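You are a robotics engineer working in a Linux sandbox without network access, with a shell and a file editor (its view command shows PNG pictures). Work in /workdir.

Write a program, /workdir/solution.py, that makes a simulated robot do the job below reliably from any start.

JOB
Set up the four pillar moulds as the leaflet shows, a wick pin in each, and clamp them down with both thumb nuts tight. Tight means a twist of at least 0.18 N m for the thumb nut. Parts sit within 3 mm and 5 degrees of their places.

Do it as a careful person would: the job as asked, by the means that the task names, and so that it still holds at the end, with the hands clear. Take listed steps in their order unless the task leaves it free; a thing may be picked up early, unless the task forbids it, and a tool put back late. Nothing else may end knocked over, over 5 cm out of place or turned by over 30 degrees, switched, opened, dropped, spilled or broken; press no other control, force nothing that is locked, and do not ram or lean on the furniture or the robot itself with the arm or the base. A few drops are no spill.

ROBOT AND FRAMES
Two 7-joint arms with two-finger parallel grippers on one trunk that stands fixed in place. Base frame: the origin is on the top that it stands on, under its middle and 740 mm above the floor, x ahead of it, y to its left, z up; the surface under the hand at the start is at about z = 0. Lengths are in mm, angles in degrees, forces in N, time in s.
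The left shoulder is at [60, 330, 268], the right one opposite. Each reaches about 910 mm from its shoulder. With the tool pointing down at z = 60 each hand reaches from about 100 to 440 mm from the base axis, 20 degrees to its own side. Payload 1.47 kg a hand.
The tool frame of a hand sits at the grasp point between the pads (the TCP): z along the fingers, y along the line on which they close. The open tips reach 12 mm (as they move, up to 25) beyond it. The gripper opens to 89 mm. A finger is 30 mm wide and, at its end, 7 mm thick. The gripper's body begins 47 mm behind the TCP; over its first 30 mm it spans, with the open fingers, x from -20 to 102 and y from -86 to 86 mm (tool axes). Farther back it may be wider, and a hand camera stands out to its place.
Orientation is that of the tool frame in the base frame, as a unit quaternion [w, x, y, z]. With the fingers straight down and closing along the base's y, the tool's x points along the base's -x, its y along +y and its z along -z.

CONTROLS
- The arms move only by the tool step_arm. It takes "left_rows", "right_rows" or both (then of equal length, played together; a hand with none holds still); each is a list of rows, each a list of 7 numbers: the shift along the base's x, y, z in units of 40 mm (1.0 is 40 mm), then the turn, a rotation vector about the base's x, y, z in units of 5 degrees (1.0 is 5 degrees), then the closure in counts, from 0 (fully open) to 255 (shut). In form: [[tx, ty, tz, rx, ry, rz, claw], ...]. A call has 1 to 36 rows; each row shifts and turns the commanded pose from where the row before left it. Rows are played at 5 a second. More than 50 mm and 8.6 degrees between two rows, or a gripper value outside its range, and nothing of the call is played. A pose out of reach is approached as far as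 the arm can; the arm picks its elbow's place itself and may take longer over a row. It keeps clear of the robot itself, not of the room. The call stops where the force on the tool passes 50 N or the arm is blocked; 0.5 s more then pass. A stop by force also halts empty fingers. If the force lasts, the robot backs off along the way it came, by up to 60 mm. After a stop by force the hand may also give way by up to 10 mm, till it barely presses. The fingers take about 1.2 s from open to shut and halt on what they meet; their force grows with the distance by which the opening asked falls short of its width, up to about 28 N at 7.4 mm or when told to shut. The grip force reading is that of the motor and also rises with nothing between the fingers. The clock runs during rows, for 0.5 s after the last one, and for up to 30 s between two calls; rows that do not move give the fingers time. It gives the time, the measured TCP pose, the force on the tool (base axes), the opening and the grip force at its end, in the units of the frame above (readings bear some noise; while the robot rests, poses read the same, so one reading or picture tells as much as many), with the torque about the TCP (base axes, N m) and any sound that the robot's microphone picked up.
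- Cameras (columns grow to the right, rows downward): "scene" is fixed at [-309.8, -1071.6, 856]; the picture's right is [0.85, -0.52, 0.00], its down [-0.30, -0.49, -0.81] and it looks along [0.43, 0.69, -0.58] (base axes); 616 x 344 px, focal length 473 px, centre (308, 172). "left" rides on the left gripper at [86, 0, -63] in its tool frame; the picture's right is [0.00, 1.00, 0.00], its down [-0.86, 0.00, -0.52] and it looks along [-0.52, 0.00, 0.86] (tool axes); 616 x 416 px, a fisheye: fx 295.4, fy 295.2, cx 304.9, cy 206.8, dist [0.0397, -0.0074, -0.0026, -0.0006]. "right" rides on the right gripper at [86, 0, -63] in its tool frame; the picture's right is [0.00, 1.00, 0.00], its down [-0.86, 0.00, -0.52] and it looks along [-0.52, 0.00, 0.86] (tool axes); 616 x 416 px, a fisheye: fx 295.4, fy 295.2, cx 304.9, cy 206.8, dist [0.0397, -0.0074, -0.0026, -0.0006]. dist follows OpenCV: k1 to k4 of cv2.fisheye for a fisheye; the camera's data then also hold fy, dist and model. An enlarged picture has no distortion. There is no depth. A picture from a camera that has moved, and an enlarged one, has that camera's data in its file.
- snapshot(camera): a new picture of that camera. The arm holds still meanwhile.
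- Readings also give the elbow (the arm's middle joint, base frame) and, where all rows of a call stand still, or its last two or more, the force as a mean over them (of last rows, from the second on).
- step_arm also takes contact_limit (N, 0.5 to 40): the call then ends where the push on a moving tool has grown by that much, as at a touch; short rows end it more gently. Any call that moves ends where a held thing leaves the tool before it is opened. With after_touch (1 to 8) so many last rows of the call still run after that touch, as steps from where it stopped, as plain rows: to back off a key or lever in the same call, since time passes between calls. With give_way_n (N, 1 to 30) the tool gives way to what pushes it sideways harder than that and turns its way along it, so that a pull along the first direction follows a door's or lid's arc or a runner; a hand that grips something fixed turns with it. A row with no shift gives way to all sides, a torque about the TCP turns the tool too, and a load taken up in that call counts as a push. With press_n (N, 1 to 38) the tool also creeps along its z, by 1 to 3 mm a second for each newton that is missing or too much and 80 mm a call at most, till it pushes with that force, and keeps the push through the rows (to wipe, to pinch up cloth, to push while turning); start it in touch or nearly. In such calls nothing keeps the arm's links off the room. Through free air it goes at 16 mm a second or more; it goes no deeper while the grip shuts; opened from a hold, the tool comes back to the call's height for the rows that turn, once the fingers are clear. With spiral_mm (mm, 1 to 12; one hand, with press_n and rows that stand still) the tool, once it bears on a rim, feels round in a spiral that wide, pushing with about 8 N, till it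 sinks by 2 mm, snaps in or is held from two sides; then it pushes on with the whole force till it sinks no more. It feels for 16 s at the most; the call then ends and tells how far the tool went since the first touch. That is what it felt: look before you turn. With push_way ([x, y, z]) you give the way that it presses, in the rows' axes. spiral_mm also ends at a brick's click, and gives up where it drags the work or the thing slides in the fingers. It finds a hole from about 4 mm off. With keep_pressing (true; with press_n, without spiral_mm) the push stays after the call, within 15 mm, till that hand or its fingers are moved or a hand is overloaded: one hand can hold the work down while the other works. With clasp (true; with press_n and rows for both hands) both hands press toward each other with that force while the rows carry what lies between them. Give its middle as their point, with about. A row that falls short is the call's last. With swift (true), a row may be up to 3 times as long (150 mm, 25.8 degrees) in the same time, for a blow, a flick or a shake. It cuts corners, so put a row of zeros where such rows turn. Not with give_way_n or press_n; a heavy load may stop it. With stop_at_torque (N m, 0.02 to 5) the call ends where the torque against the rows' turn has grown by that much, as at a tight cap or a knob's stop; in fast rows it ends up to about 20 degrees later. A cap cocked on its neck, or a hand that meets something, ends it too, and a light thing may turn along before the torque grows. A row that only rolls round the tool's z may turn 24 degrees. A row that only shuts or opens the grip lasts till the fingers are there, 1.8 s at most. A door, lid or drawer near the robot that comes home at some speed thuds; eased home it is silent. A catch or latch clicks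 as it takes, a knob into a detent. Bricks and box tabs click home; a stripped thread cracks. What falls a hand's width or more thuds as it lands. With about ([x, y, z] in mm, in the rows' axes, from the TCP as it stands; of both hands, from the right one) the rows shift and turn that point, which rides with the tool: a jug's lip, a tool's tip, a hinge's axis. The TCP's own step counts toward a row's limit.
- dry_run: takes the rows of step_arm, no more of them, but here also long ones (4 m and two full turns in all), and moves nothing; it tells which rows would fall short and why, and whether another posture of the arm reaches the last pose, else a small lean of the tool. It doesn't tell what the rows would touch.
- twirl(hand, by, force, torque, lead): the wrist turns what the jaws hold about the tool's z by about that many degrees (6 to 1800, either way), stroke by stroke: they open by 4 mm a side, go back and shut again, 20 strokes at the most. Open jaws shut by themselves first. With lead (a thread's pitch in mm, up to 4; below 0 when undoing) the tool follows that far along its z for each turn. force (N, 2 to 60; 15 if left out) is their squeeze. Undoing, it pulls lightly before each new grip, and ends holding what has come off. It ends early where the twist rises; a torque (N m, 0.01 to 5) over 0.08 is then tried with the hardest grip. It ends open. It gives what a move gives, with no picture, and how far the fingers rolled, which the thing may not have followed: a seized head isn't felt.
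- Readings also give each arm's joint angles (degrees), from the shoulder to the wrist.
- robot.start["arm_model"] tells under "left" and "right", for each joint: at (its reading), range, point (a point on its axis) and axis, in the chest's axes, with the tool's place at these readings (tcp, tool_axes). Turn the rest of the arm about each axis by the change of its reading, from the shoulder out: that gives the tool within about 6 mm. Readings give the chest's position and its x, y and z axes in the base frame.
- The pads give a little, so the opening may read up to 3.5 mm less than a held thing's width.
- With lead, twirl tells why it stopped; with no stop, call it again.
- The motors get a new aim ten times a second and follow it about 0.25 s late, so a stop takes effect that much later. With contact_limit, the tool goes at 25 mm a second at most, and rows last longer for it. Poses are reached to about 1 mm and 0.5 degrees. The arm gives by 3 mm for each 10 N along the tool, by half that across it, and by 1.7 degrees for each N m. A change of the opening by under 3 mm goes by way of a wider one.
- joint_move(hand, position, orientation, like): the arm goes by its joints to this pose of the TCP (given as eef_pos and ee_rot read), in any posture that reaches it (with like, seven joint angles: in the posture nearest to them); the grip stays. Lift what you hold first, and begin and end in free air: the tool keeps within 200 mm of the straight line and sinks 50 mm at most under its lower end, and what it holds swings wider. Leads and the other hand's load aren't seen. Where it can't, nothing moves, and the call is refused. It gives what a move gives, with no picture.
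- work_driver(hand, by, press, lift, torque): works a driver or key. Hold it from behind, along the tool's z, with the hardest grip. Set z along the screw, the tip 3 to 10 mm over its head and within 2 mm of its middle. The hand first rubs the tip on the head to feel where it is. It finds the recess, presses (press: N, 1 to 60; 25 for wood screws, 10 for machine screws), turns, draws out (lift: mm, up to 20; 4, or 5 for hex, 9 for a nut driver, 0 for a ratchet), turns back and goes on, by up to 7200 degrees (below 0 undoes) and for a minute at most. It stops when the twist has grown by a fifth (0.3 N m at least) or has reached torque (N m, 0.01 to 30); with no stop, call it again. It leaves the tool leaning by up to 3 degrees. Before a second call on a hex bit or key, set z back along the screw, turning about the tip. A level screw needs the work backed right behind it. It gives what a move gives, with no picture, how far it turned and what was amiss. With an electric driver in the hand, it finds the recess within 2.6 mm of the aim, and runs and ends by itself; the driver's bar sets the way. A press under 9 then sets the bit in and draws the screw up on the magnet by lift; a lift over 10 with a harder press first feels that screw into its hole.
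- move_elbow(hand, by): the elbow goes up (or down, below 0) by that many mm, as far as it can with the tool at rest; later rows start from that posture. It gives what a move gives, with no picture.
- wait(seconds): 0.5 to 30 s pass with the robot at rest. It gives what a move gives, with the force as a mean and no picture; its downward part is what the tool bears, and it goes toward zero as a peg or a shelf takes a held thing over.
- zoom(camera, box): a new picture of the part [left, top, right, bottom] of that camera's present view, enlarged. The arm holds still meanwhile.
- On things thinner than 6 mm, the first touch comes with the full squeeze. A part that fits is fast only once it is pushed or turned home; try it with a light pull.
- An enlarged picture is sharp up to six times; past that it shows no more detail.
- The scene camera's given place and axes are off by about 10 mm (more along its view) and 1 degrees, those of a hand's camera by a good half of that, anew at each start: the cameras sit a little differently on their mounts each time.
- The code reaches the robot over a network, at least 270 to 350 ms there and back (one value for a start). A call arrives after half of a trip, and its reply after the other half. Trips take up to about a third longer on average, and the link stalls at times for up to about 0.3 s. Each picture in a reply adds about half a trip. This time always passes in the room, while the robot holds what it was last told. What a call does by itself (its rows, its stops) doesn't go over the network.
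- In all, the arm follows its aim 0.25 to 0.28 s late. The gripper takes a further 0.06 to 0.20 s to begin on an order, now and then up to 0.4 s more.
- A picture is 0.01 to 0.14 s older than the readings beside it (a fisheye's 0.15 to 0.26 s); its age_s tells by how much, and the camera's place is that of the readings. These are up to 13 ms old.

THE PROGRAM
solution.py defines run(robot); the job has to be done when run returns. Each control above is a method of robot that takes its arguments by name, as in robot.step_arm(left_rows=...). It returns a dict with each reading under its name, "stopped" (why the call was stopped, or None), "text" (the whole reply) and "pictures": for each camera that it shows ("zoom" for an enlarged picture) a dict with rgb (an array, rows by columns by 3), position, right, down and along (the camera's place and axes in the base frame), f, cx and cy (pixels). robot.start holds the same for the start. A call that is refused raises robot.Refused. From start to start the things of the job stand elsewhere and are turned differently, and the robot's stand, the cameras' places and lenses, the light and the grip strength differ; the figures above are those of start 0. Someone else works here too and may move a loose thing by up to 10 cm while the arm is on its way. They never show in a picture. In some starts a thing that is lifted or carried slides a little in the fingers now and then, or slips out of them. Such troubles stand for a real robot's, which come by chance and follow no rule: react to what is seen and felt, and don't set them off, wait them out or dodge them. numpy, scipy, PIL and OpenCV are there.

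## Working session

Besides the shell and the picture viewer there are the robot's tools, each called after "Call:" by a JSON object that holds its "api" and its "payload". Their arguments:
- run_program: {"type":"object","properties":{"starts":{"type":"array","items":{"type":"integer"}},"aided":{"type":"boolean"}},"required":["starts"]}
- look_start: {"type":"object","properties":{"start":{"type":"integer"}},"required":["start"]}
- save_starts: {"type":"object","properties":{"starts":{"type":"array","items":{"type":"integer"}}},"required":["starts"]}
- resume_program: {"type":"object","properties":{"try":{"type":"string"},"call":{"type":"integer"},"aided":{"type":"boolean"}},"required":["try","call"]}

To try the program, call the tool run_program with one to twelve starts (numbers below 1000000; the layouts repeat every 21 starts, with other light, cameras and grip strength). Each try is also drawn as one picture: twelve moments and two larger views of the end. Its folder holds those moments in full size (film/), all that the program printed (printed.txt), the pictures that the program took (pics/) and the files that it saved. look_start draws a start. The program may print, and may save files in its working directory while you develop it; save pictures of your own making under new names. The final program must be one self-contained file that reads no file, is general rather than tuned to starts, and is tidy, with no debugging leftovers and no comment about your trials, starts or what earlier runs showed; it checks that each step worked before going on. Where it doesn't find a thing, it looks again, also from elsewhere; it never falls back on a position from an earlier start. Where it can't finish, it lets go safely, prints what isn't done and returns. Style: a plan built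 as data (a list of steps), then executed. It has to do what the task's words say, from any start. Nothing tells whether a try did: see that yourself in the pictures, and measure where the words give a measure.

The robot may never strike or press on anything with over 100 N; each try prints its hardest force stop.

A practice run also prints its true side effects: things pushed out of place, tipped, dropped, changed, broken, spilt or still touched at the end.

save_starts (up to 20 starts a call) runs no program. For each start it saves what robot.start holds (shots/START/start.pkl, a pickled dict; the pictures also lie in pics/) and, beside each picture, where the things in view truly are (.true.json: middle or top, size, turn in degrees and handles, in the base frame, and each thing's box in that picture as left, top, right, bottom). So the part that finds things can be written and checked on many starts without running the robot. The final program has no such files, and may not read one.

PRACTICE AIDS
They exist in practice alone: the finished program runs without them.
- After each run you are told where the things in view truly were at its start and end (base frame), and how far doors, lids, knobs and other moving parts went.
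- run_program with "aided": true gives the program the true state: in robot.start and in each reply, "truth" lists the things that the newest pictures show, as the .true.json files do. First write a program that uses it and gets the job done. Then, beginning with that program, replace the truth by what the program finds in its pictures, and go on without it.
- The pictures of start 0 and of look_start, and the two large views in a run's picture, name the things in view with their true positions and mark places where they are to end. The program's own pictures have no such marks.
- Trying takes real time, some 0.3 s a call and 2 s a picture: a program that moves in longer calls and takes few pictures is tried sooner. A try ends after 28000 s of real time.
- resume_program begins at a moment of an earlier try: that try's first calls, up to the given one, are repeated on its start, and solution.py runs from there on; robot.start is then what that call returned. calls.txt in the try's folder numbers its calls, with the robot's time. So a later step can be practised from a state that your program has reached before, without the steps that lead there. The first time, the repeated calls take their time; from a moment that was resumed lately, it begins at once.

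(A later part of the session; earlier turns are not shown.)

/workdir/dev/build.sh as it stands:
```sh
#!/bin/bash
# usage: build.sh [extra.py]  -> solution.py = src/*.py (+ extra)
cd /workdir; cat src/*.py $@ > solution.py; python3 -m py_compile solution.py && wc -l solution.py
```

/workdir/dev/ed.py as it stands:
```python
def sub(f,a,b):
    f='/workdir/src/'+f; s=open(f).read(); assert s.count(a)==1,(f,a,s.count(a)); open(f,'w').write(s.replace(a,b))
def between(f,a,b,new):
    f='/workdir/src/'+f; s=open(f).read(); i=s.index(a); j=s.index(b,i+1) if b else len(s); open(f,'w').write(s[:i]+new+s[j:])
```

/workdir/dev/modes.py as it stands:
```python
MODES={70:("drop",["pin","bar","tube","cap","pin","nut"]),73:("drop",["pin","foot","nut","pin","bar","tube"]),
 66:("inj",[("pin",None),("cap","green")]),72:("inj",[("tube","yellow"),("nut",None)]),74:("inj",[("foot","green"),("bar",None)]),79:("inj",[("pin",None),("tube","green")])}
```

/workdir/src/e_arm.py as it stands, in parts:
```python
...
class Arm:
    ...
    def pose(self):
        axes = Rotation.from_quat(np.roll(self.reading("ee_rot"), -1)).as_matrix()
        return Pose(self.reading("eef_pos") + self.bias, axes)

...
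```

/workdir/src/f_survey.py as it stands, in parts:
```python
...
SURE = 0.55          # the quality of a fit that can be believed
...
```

```bash
cd /workdir; cat src/d_vision.py src/e_arm.py
```

```text
# ------------------------------------------------- pictures and edge fitting

CHANNELS = {"red": (0.45, -0.55, -0.55), "yellow": (0.15, 0.15, -1.0), "green": (-0.9, 0.5, -0.25),
            "blue": (-0.75, -0.35, 0.45), "light": (0.33, 0.34, 0.33)}
SHIFT_X, SHIFT_Y, SHIFT_Z, TURN_X, TURN_Y, TURN_Z = np.eye(6)
FLAT = [SHIFT_X, SHIFT_Y]


class Mount:
    """What is learnt about a hand's camera: how it sits (shift and turn), and its arm's offset."""

    def __init__(self):
        self.error = np.zeros(9)


class View:
    """A picture of a hand camera, with its place and the pixels that the fingers hide."""

    def __init__(self, picture, mount, opening=FULL_OPENING):
        self.mount = mount
        self.rgb = picture["rgb"]
        axes = np.column_stack([picture[name] for name in ("right", "down", "along")])
        self.given = Pose(picture["position"], Rotation.from_matrix(axes).as_matrix())
        self.focal = np.array([picture["f"], picture.get("fy", picture["f"])])
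        self.centre = np.array([picture["cx"], picture["cy"]])
        self.distortion = picture.get("dist") if picture.get("model") == "fisheye" else None
        self.opening = opening
        self.open_pixels = self.mask_hand()

    @property
    def eye(self):
        error = self.mount.error
        return (self.given @ Pose(error[:3], turn(error[3:6]))).shifted(error[6:])

    @property
    def tool(self):
        return (self.given @ CAMERA_ON_TOOL.inverse()).shifted(self.mount.error[6:])

    def project(self, points):
        eye = self.eye
        local = (points - eye.at) @ eye.axes
        if self.distortion is None:
            return self.centre + self.focal * local[..., :2] / np.maximum(local[..., 2:], 1e-3)
        radius = np.hypot(local[..., :1], local[..., 1:2]) + 1e-9
        angle = np.arctan2(radius, local[..., 2:])
        bent = angle * np.polyval([*self.distortion[::-1], 1], np.minimum(angle, 1.3) ** 2)
        return self.centre + self.focal * local[..., :2] * bent / radius

    def frame_mask(self):
        rows, columns = self.rgb.shape[:2]
        mask = np.zeros((rows, columns), np.uint8)
        mask[3:-3, 3:-3] = 1
        if self.distortion is not None:
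            v, u = np.mgrid[:rows, :columns]
            mask[np.hypot(u - self.centre[0], v - self.centre[1]) > 1.07 * self.focal[0]] = 0
        return mask

    def mask_hand(self):
        return self.blank(self.frame_mask(), finger_hulls(self.opening) + [PALM_HULL], self.tool)

    def blank(self, mask, hulls, pose, margin=1.2):
        for hull in hulls:
            grown = hull + margin * np.sign(hull - hull.mean(axis=0))
            pixels = np.clip(self.project(pose.apply(grown)), -5000, 5000).astype(np.int32)
            cv2.fillConvexPoly(mask, cv2.convexHull(pixels), 0)
        return mask

    def without(self, parts):
        """The same view with these parts blanked from it."""
        view = copy(self)
        view.open_pixels = self.open_pixels.copy()
        for part in parts:
            view.blank(view.open_pixels, part.hulls(), part.pose, 3)
        return view

    def sample(self, image, pixels, smooth=True):
        flat = np.clip(pixels, -9, 2000).astype(np.float32).reshape(len(pixels), -1, 2)
        values = cv2.remap(image, flat, None, cv2.INTER_LINEAR if smooth else cv2.INTER_NEAREST)
        return values.reshape(pixels.shape[:-1] + image.shape[2:])

    def shows(self, pixels):
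        return self.sample(self.open_pixels, pixels, smooth=False) > 0


def hidden_by(blocks, eye, points):
    """Which points lie behind one of the blocks."""
    hidden = np.zeros(len(points), bool)
    ray = eye - points
    for block in blocks:
        below_top = (block.top - points[:, 2]) / np.maximum(ray[:, 2], 1e-3)
        nearest = np.sum((block.at - points)[:, :2] * ray[:, :2], axis=1) / (np.sum(ray[:, :2] ** 2, axis=1) + 1e-9)
        for share in (np.minimum(nearest, below_top), below_top):
            hidden |= (below_top > 0.005) & (block.beside(points + np.clip(share, 0.005, 1)[:, None] * ray) < 0)
    return hidden


class Scan:
    """The edge strength along short lines across a shape's edges, as one view shows them."""

    def __init__(self, view, shape, pose, reach, blocks=()):
        self.view, eye = view, view.eye
        points, tangents, outward, signs = shape.seen_from(
            pose.inverse().apply(eye.at), np.linalg.norm(eye.at - pose.at) < 0.45 * view.focal[0])
        world = pose.apply(points)
        pixels = view.project(world)
        keep = view.shows(pixels) & ~hidden_by(blocks, eye.at, world) if len(points) else np.zeros(0, bool)
        self.count = int(keep.sum())
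        self.share = self.count / max(len(points), 1)
        if self.count < 8:
            self.count = 0
            return
        self.points, world, self.pixels, signs = points[keep], world[keep], pixels[keep], signs[keep]
        along = unit(view.project(world + 0.1 * tangents[keep] @ pose.axes.T) - self.pixels)
        across = along[:, ::-1] * [1, -1]
        out = view.project(world + 0.1 * outward[keep] @ pose.axes.T) - self.pixels
        self.across = across * np.where(np.sum(across * out, axis=1) < 0, -1, 1)[:, None]
        self.scale = float(np.median(np.linalg.norm(world - eye.at, axis=1)) / view.focal[0])    # mm a pixel
        steps = int(2 * reach / self.scale) + 8
        self.offsets = np.arange(-steps, steps + 1) * 0.5
        lines = self.pixels[:, None] + self.offsets[:, None] * self.across[:, None]
        width = np.clip(0.5 / self.scale, 0.7, 2.5)
        rgb = np.mean([view.sample(view.rgb, lines + side * width * along[:, None]) for side in (-1, 0, 1)], axis=0)
        blur = np.clip(0.35 / self.scale, 1.3, 3.0)
        slope = ndimage.gaussian_filter1d(rgb, blur, axis=1, order=1, mode="nearest") * blur
        if shape.channel == "grey":
            strength = np.sqrt(np.mean(slope ** 2, axis=2))
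        else:
            slope = slope @ CHANNELS[shape.channel]
            strength = np.where(signs[:, None] == 0, np.abs(slope), np.maximum(-signs[:, None] * slope, 0))
        self.strength = strength / (0.012 * (rgb.mean(axis=(1, 2))[:, None] + 40)) * view.shows(lines)

    def misfit(self, pose, found):
        """Distances (mm) from the shape's edges at this pose to the found ones."""
        moved = self.view.project(pose.apply(self.points)) - self.pixels
        return (np.sum(moved * self.across, axis=1) - found) * self.scale

    def gradient(self, pose, freedoms):
        return np.column_stack([self.misfit(pose.nudged(0.1 * freedom), 0) / 0.1 for freedom in freedoms])

    def votes(self, shifts, coarseness):
        """Summed support for each row of edge shifts (mm)."""
        support = self.strength / (self.strength + 2.5)
        support = ndimage.maximum_filter1d(support, 1 + 2 * int(coarseness / self.scale), axis=1)
        column = np.rint(2 * shifts / self.scale).astype(int) + len(self.offsets) // 2
        return support[np.arange(self.count), np.clip(column, 0, len(self.offsets) - 1)].sum(axis=1)

    def peaks(self, spread):
        """Offset (pixels) and weight of the clearest edge near each point."""
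        middle = self.strength[:, 1:-1]
        is_peak = (middle >= self.strength[:, :-2]) & (middle > self.strength[:, 2:])
        nearness = np.exp(-0.5 * (self.offsets[1:-1] / max(spread / self.scale, 1.2)) ** 2)
        best = np.argmax(is_peak * np.sqrt(middle) * nearness, axis=1) + 1
        left, top, right = (self.strength[np.arange(self.count), best + k] for k in (-1, 0, 1))
        found = self.offsets[best] + 0.25 * np.clip((right - left) / np.maximum(2 * top - left - right, 1e-6), -1, 1)
        return found, np.clip(top - 0.7, 0, 1) * is_peak[np.arange(self.count), best - 1]


@dataclass
class Fit:
    pose: Pose
    quality: float = 0.0     # share of the edges in view that were found where they belong
    points: int = 0
    scans: tuple = ()

    @property
    def share(self):
        """How much of the shape was in sight in the best of the views."""
        return max((scan.share for scan in self.scans), default=0.0)


def fit(shape, pose, views, freedoms, spans, blocks=(), guesses=1):
    """Move a shape till its edges lie on those in the views.

    `freedoms` are the ways in which it may move (rows for Pose.nudged) and `spans` how far it
    is searched along each; a span of 0 leaves that freedom to the final, local adjustment.
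    With several `guesses`, that many rough matches and the given pose are followed up.
    """
    freedoms, spans = np.array(freedoms, float), np.array(spans, float)
    size = np.abs(shape.samples[:, 0]).max()
    lever = np.linalg.norm(freedoms[:, :3], axis=1) + np.radians(np.linalg.norm(freedoms[:, 3:], axis=1)) * size

    def scans_at(reach):
        return [scan for scan in (Scan(view, shape, pose, reach, blocks) for view in views) if scan.count]

    if (spans * lever).max() > 0.6:
        scans = scans_at(np.linalg.norm(spans * lever))
        if not scans:
            return Fit(pose)
        cells = 8 if np.count_nonzero(spans) < 4 else 4
        grid = np.stack(np.meshgrid(*[np.linspace(-span, span, 2 * cells + 1 if span else 1) for span in spans]), -1)
        grid = grid.reshape(-1, len(spans))
        coarseness = (spans * lever).max() / cells
        votes = sum(scan.votes(grid @ scan.gradient(pose, freedoms).T, coarseness) for scan in scans)
        votes = votes - 1e-3 * np.abs(grid).sum(axis=1)
        fits = [fit(shape, pose, views, freedoms, spans * 0, blocks)] if guesses > 1 else []
        for _ in range(guesses):
            best = grid[np.argmax(votes)]
            votes[np.all(np.abs(grid - best) <= 0.3 * spans, axis=1)] = 0
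            fits.append(fit(shape, pose.nudged(best @ freedoms), views, freedoms, spans * 0.25, blocks))
        return max(fits, key=lambda found: found.quality - 0.01 * np.linalg.norm(found.pose.at - pose.at))
    for spread in (0.7, 0.5, 0.35, 0.25):
        scans = scans_at(1.5)
        if not scans:
            return Fit(pose)
        found = [scan.peaks(spread) for scan in scans]
        gradient = np.vstack([scan.gradient(pose, freedoms) for scan in scans])
        gap = np.concatenate([offset * scan.scale for scan, (offset, _) in zip(scans, found)])
        blur = np.concatenate([np.full(scan.count, max(spread, 0.6 * scan.scale)) for scan in scans])
        clarity = np.concatenate([weight for _, weight in found])
        change = np.zeros(len(freedoms))
        for _ in range(4):
            weight = clarity / (blur ** 2 + (gap - gradient @ change) ** 2) ** 2 * blur ** 2
            change = np.linalg.solve(gradient.T * weight @ gradient + 0.3 * np.diag(lever ** 2), gradient.T * weight @ gap)
        pose = pose.nudged(change @ freedoms)
    close = np.abs(gap - gradient @ change) < np.maximum(0.5, 1.7 * blur)
    return Fit(pose, float(np.mean(clarity * close)), len(gap), scans)


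def calibrate(mounts, sightings):
    """Adjust the camera mounts and the places of upright parts together.

    `sightings` pairs each part with the scans in which it was found.
    """
    rows = [(index, scan, *scan.peaks(max(0.5, 1.2 * scan.scale)))
            for index, (_, scans) in enumerate(sightings) for scan in scans]
    prior = np.tile([4, 4, 8, 0.6, 0.6, 0.6, 0.5, 0.5, 0.5], len(mounts))
    starts = [part.pose for part, _ in sightings]

    def unpack(values):
        for mount, error in zip(mounts, values[:len(prior)].reshape(-1, 9)):
            mount.error = error.copy()
        return [start.shifted([*shift, 0]) for start, shift in zip(starts, values[len(prior):].reshape(-1, 2))]

    def misfit(values):
        poses = unpack(values)
        gaps = [scan.misfit(poses[index], found) * clarity / (0.25 + 0.4 * scan.scale)
                for index, scan, found, clarity in rows]
        gaps = np.concatenate(gaps)
        return np.concatenate([0.3 * np.sign(gaps) * np.sqrt(np.log1p(gaps ** 2)), values[:len(prior)] / prior,
                               values[len(prior):] / 20])

    first = np.concatenate([mount.error for mount in mounts] + [np.zeros(2 * len(sightings))])
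    solution = least_squares(lambda step: misfit(first + step - 1), np.ones(len(first)), diff_step=1e-3, max_nfev=8)
    for (part, _), pose in zip(sightings, unpack(first + solution.x - 1)):
        part.pose = pose


# ------------------------------------------------------------------ the arms

SIDES = ("left", "right")
OTHER = {"left": "right", "right": "left"}
SHOULDER = {"left": np.array([60.0, 330, 268]), "right": np.array([60.0, -330, 268])}
JOINT_SIGNS = {"left": np.array([-1, 1, -1, 1, -1, 1, -1]), "right": np.ones(7)}
JOINT_RANGES = np.array([[-175, 175], [-116, 118], [-175, 175], [-3, 181], [-175, 175], [-95, 178], [-175, 175]])
ROBOT_BLOCKS = [Block(np.zeros(3), 52, 48), Block(np.array([5.0, 0, 0]), 12, 125, (38, 18)),     # mast and columns
                *(Block(at, radius, top) for at in SHOULDER.values() for radius, top in ((64, 16), (48, 330)))]
UPPER_ARM, FOREARM, WRIST = np.array([52.5, 0, 293]), np.array([-77.5, 0, 342.5]), np.array([-76, 0, 246.8])
CLAW_STEP = 0.349        # mm of opening for each count of closure


class Trouble(Exception):
    """A step did not go as it should have."""


class Stuck(Exception):
    """The job cannot go on."""


def tool_pose(at, yaw, tilt=0.0):
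    """The tool pointing down; at yaw 0 its camera is on the robot's side, and a tilt lifts the camera."""
    return Pose(at, turn_z(yaw) @ turn_y(tilt) @ POINTING_DOWN)


def posture(side, pose):
    """The easiest elbow-up joint angles for a tool pose and their strain, or None."""
    def about(axis, angles):
        return Rotation.from_rotvec(np.outer(angles, np.eye(3)[axis])).as_matrix()

    def dot(a, b):
        return np.sum(a * b, axis=1, keepdims=True)

    def frame(first, second):
        return np.stack([first, second, np.cross(first, second)], axis=2)

    roll = np.radians(np.tile(np.arange(-168, 169, 3.0), 2))
    branch = np.repeat([1, -1], len(roll) // 2)[:, None]
    hand = pose.axes @ np.diag([-1, -1, 1]) @ about(2, -roll)
    wrist = pose.at - hand @ WRIST - SHOULDER[side]
    bend = (dot(wrist, wrist)[:, 0] - UPPER_ARM @ UPPER_ARM - FOREARM @ FOREARM) \
        / (2 * np.linalg.norm(UPPER_ARM) * np.linalg.norm(FOREARM))
    elbow = np.arccos(np.clip(bend, -1, 1)) + np.arctan2(*UPPER_ARM[::2]) - np.arctan2(*FOREARM[::2])
    forearm = about(1, elbow)
    line, own_line = unit(wrist), unit(UPPER_ARM + forearm @ FOREARM)
    own_side = forearm[:, :, 2] - dot(forearm[:, :, 2], own_line) * own_line
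    pitch_axis = hand[:, :, 1] - dot(hand[:, :, 1], line) * line
    swing = -dot(forearm[:, :, 2], own_line) * dot(hand[:, :, 1], line) \
        / np.sqrt(dot(own_side, own_side) * dot(pitch_axis, pitch_axis) + 1e-12)
    sideways = np.clip(swing, -1, 1) * unit(pitch_axis) \
        + branch * np.sqrt(np.clip(1 - swing ** 2, 0, 1)) * np.cross(line, unit(pitch_axis))
    upper = frame(line, sideways) @ frame(own_line, unit(own_side)).transpose(0, 2, 1)
    rest = (upper @ forearm).transpose(0, 2, 1) @ hand
    way = np.where(upper[:, 2, 0] > 0, -1, 1)
    joints = np.degrees(np.column_stack([
        np.arctan2(way * upper[:, 1, 2], way * upper[:, 0, 2]), way * np.arccos(np.clip(upper[:, 2, 2], -1, 1)),
        np.arctan2(way * upper[:, 2, 1], -way * upper[:, 2, 0]), elbow,
        np.arctan2(-rest[:, 0, 1], rest[:, 1, 1]), np.arctan2(-rest[:, 2, 0], rest[:, 2, 2]), roll]))
    usable = (np.abs(bend) < 0.995) & (np.abs(swing[:, 0]) <= 1) & ((upper @ UPPER_ARM)[:, 2] > 60) \
        & np.all((joints > JOINT_RANGES[:, 0] + 2) & (joints < JOINT_RANGES[:, 1] - 2), axis=1)
    if not usable.any():
        return None
    size = np.abs(joints[usable])
    strain = size[:, 2] + size[:, 4] + 3 * np.maximum(size[:, 3] - 170, 0) + 2 * np.maximum(45 - size[:, 3], 0) \
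        + np.maximum(size[:, 6] - 150, 0)
    return joints[usable][np.argmin(strain)] * JOINT_SIGNS[side], float(strain.min())


class Link:
    """The way to the robot; it keeps the newest readings."""

    def __init__(self, robot):
        self.robot, self.readings = robot, robot.start

    def call(self, control, **arguments):
        reply = getattr(self.robot, control)(**arguments)
        if "left_eef_pos" in reply:
            self.readings = reply
        return reply


class Arm:
    """One arm with its gripper and camera.  Poses are in the frame that the cameras agree on."""

    def __init__(self, link, side):
        self.link, self.side = link, side
        self.mount = Mount()
        self.claw = 0.0
        self.biases = []
        self.lens = link.readings["pictures"][side]
        self.view_of(self.lens)

    def reading(self, name):
        return np.array(self.link.readings[f"{self.side}_{name}"], float)

    @property
    def bias(self):
        return np.mean(self.biases, axis=0) + self.mount.error[6:]

    @property
    def pose(self):
        axes = Rotation.from_quat(np.roll(self.reading("ee_rot"), -1)).as_matrix()
        return Pose(self.reading("eef_pos") + self.bias, axes)

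    @property
    def opening(self):
        return float(self.reading("grip_width"))

    def is_wound_up(self, by):
        """Whether the elbow has drifted so many degrees farther round than it need be."""
        joints, best = np.abs(self.reading("joint angles")), posture(self.side, self.pose)
        return best is None or joints[0] > 160 or joints[2] > abs(best[0][2]) + by

    def view_of(self, picture):
        view = View(picture, self.mount, self.opening)
        self.biases.append(view.tool.at - self.mount.error[6:] - self.reading("eef_pos"))
        return view

    def snapshot(self):
        return self.view_of(self.link.call("snapshot", camera=self.side)["pictures"][self.side])

    def zoom(self, points):
        """An enlarged picture that takes in these points."""
        camera = (self.pose @ CAMERA_ON_TOOL).shifted(-self.mount.error[6:])
        whole = View({**self.lens, "position": camera.at, **dict(zip(("right", "down", "along"), camera.axes.T))},
                     self.mount)
        limit = np.array(whole.rgb.shape[1::-1])
        pixels = np.clip(whole.project(points), 0, limit)
        half = np.clip(np.ptp(pixels, axis=0).max() / 2 + 6, 50, limit[1] / 2)
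        middle = np.clip((pixels.min(axis=0) + pixels.max(axis=0)) / 2, half, limit - half)
        box = [int(value) for value in (*(middle - half), *(middle + half))]
        return self.view_of(self.link.call("zoom", camera=self.side, box=box)["pictures"]["zoom"])

    def rows_along(self, poses, stride=42.0, swing=8.0):
        """Rows for step_arm that lead from the present pose through these poses."""
        poses = [self.pose, *poses]
        moves = np.array([[*(b.at - a.at), *turn_between(a.axes, b.axes)] for a, b in zip(poses, poses[1:])])
        lengths = np.maximum(np.linalg.norm(moves[:, :3], axis=1) / stride, np.linalg.norm(moves[:, 3:], axis=1) / swing)
        rows = []
        for move, count in zip(moves, np.maximum(np.ceil(lengths), 1).astype(int)):
            rows += [[*(move[:3] / count / 40), *(move[3:] / count / 5), self.claw]] * count
        return [[float(value) for value in row] for row in rows]

    def play(self, rows, **options):
        """Play rows; tells why they were stopped, if they were."""
        for first in range(0, len(rows), 36):
            reply = self.link.call("step_arm", **{f"{self.side}_rows": rows[first:first + 36]}, **options)
            if reply["stopped"]:
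                log("stopped", reply["stopped"], reply.get("sound"), quiet="contact_limit" in options)
                return reply["stopped"]
        return None

    def still(self, count=1, **options):
        return self.play([[0, 0, 0, 0, 0, 0, self.claw]] * count, **options)

    def move(self, *poses, stride=42.0, swing=8.0):
        """Go through free air."""
        stopped = self.play(self.rows_along(poses, stride, swing))
        if stopped or np.linalg.norm(self.pose.at - poses[-1].at) > 8:
            log("short", self.pose.at, poses[-1].at, self.reading("joint angles"), self.link.readings["text"][-200:].replace("\n", " "))
            raise Trouble(f"the {self.side} arm did not get through ({stopped})")

    def feel(self, pose, limit, stride=4.0):
        """Go toward a pose till the tool meets something; tells whether it did."""
        return self.play(self.rows_along([pose], stride, 2.0), contact_limit=limit) is not None

    def settle(self, pose, within=0.35):
        """Take out what the last move fell short by."""
        for gain in (1.0, 0.7, 0.7):
            now = self.pose
            change = np.concatenate([pose.at - now.at, turn_between(now.axes, pose.axes)])
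            if np.linalg.norm(change * [1, 1, 0.4, 1.2, 1.2, 1.2]) < within:
                return
            self.move(now.nudged(gain * change))

    def reaches(self, poses):
        """Whether the arm could go through these poses."""
        rows = self.rows_along(poses, 1000.0, 90.0)
        reply = self.link.call("dry_run", **{f"{self.side}_rows": rows})
        log("dry", len(rows), reply["text"][:300], quiet="fall short" not in reply["text"])
        return "fall short" not in reply["text"]

    def jump(self, pose):
        """Go by the joints into the easiest posture for a pose in free air; tells whether it could."""
        best = posture(self.side, pose)
        if best is None:
            return False
        try:
            reply = self.link.call("joint_move", hand=self.side, position=(pose.at - self.bias).tolist(),
                                   orientation=np.roll(Rotation.from_matrix(pose.axes).as_quat(), 1).tolist(),
                                   like=best[0].tolist())
        except self.link.robot.Refused:
            return False
        if reply["stopped"]:
            raise Trouble(f"the {self.side} arm did not get through ({reply['stopped']})")
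        return True

    def twirl(self, degrees, **options):
        """Screw what lies between the fingers in or out; tells why that stopped early, if it did."""
        reply = self.link.call("twirl", hand=self.side, by=float(degrees), lead=float(np.sign(degrees) * PITCH), **options)
        log("twirl", degrees, reply.get("fingers rolled"), reply["stopped"], reply.get("heard"), self.pose.at, self.opening, reply["time"])
        self.aim_fingers(max(self.opening, 42))
        return reply["stopped"]

    def aim_fingers(self, opening):
        """The opening that the next rows ask for."""
        self.claw = float(np.clip((FULL_OPENING - opening) / CLAW_STEP, 0, 255))

    def set_fingers(self, opening):
        self.aim_fingers(opening)
        self.still()
```

```bash
cd /workdir; timeout 500 python3 dev/fall.py /tmp/t.png 16 17 18 20 2>&1 | grep -v "^likely" | grep -E "tube|pin" | cut -c1-330; cat dev/lg.sh; cat dev/chk.py
```

```text
16 | pin |  | [360. 360.] | 27s | #0 [415. 403.   7.] lean 95 q 0.80 sh 0.68 4s | #1 ([424. 107.] 96) | #2 ([680. 711.] 96) | #3 ([599. 717.] 96)
16 | pin |  | [359.  94.] | 28s | #0 ([415. 404.] 96) | #1 [426. 106.  19.] lean 93 q 0.91 sh 0.60 4s | #2 ([680. 711.] 96) | #3 ([599. 717.] 96)
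16 | blue tube |  | [ 480. -330.] | 16s | #0 [ 514. -387.   16.] lean 90 q 0.81 sh 0.80 0s | #1 ([377. 178.] 90) | #2 ([343. 210.] 90) | #3 ([437. 165.] 90)
16 | red tube |  | [270. 270.] | 16s | #0 ([346. 218.] 90) | #1 ([366. 181.] 0) | #2 ([332. 191.] 90) | #3 ([372. 241.] 90)
17 | pin |  | [270. 210.] | 28s | #0 ([384. 206.] 0) | #1 [285. 134.   8.] lean 95 q 0.88 sh 0.66 3s | #2 ([676. 715.] 96) | #3 ([600. 718.] 96)
17 | pin |  | [394. 213.] | 27s | #0 [384. 206.  66.] lean 0 q 0.84 sh 1.00 0s | #1 ([285. 134.] 96) | #2 ([676. 715.] 96) | #3 ([600. 718.] 96)
17 | blue tube |  | [ 420. -360.] | 15s | #0 [ 357. -384.   16.] lean 89 q 0.75 sh 0.80 4s | #1 ([313. 431.] 90) | #2 ([435. 322.] 90) | #3 ([445. 352.] 90)
17 | red tube |  | [510. 360.] | 17s | #0 ([311. 424.] 90) | #1 [437. 329.  24.] lean 90 q 0.81 sh 0.82 2s | #2 ([367. 247.] 0) | #3 ([266. 399.] 90)
18 | pin |  | [ 420. -330.] | 27s | #0 [ 491. -316.    8.] lean 95 q 0.82 sh 1.00 0s | #1 ([353. 136.] 0) | #2 ([693. 716.] 96) | #3 ([664. 715.] 96)
18 | pin |  | [357. 136.] | 27s | #0 ([ 491. -317.] 96) | #1 [352. 136.  65.] lean 0 q 0.93 sh 1.00 0s | #2 ([693. 716.] 96) | #3 ([664. 715.] 96)
18 | green tube |  | [270. 270.] | 15s | #0 [300. 324.  18.] lean 90 q 0.89 sh 0.77 0s | #1 ([381. 227.] 90) | #2 [245. 323.  29.] lean 105 q 0.37 sh 0.81 4s | #3 ([417. -32.] 90)
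20 | pin |  | [ 450. -390.] | 23s | #0 ([ 394. -485.] 96) | #1 ([426. -98.] 96) | #2 ([376. 220.] 0) | #3 ([417. -73.] 96)
20 | pin |  | [363. -46.] | 23s | #0 ([ 394. -485.] 96) | #1 [426. -99.  20.] lean 92 q 0.99 sh 0.59 2s | #2 ([376. 220.] 0) | #3 [419. -76.  22.] lean 96 q 0.53 sh 0.61 4s
20 | green tube |  | [240. 180.] | 13s | #0 ([206.  21.] 90) | #1 ([ 387. -237.] 90) | #2 ([-82. -58.] 90) | #3 ([ 42. 263.] 90)
#!/bin/bash
# lg.sh RUN [from-pattern] : compact log
f=/workdir/runs/$1/log.txt
if [ -n "$2" ]; then sed -n "/$2/,\$p" $f; else cat $f; fi | cut -c1-150 | grep -v "^station\|^close" | awk '/^dry/{d++; if(d<=1)print; next}{d=0; print}' | head -${3:-60}
import ast,builtins,symtable
src=open('/workdir/solution.py').read()
st=symtable.symtable(src,'s','exec'); G={s.get_name() for s in st.get_symbols() if s.is_assigned() or s.is_imported() or s.is_namespace()}|set(dir(builtins))
def walk(t):
    for s in t.get_symbols():
        if s.is_global() and s.is_referenced() and s.get_name() not in G and t.get_name()!='top': print('undefined',t.get_name(),s.get_name())
    for c in t.get_children(): walk(c)
walk(st)
T=ast.parse(src); defs={n.name for n in ast.walk(T) if isinstance(n,(ast.FunctionDef,ast.ClassDef))}|{t.id for n in T.body if isinstance(n,ast.Assign) for x in n.targets for t in ast.walk(x) if isinstance(t,ast.Name)}
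used={n.id for n in ast.walk(T) if isinstance(n,ast.Name) and isinstance(n.ctx,ast.Load)}|{n.attr for n in ast.walk(T) if isinstance(n,ast.Attribute)}
print('unused:',sorted(d for d in defs-used if not d.startswith('__')))
```

```bash
cd /workdir; python3 - <<'E'
exec(open('dev/ed.py').read())
sub('j_job.py','''        if found.quality < SURE or found.share < (0.2 if part.kind == "bar" else 0.5) \\
''','''        lying = part.kind in ("pin", "tube") and found.pose.lean > 20        # other straight edges may pass for that
        if found.quality < SURE + 0.12 * lying or found.share < (0.2 if part.kind == "bar" else 0.5) \\
''')
E
echo "MODES={}" > dev/modes.py; dev/build.sh dev/dbg.py; python3 dev/chk.py; mkdir -p bak/src_025; cp src/*.py bak/src_025/
```

```text
2411 solution.py
unused: ['run']
```

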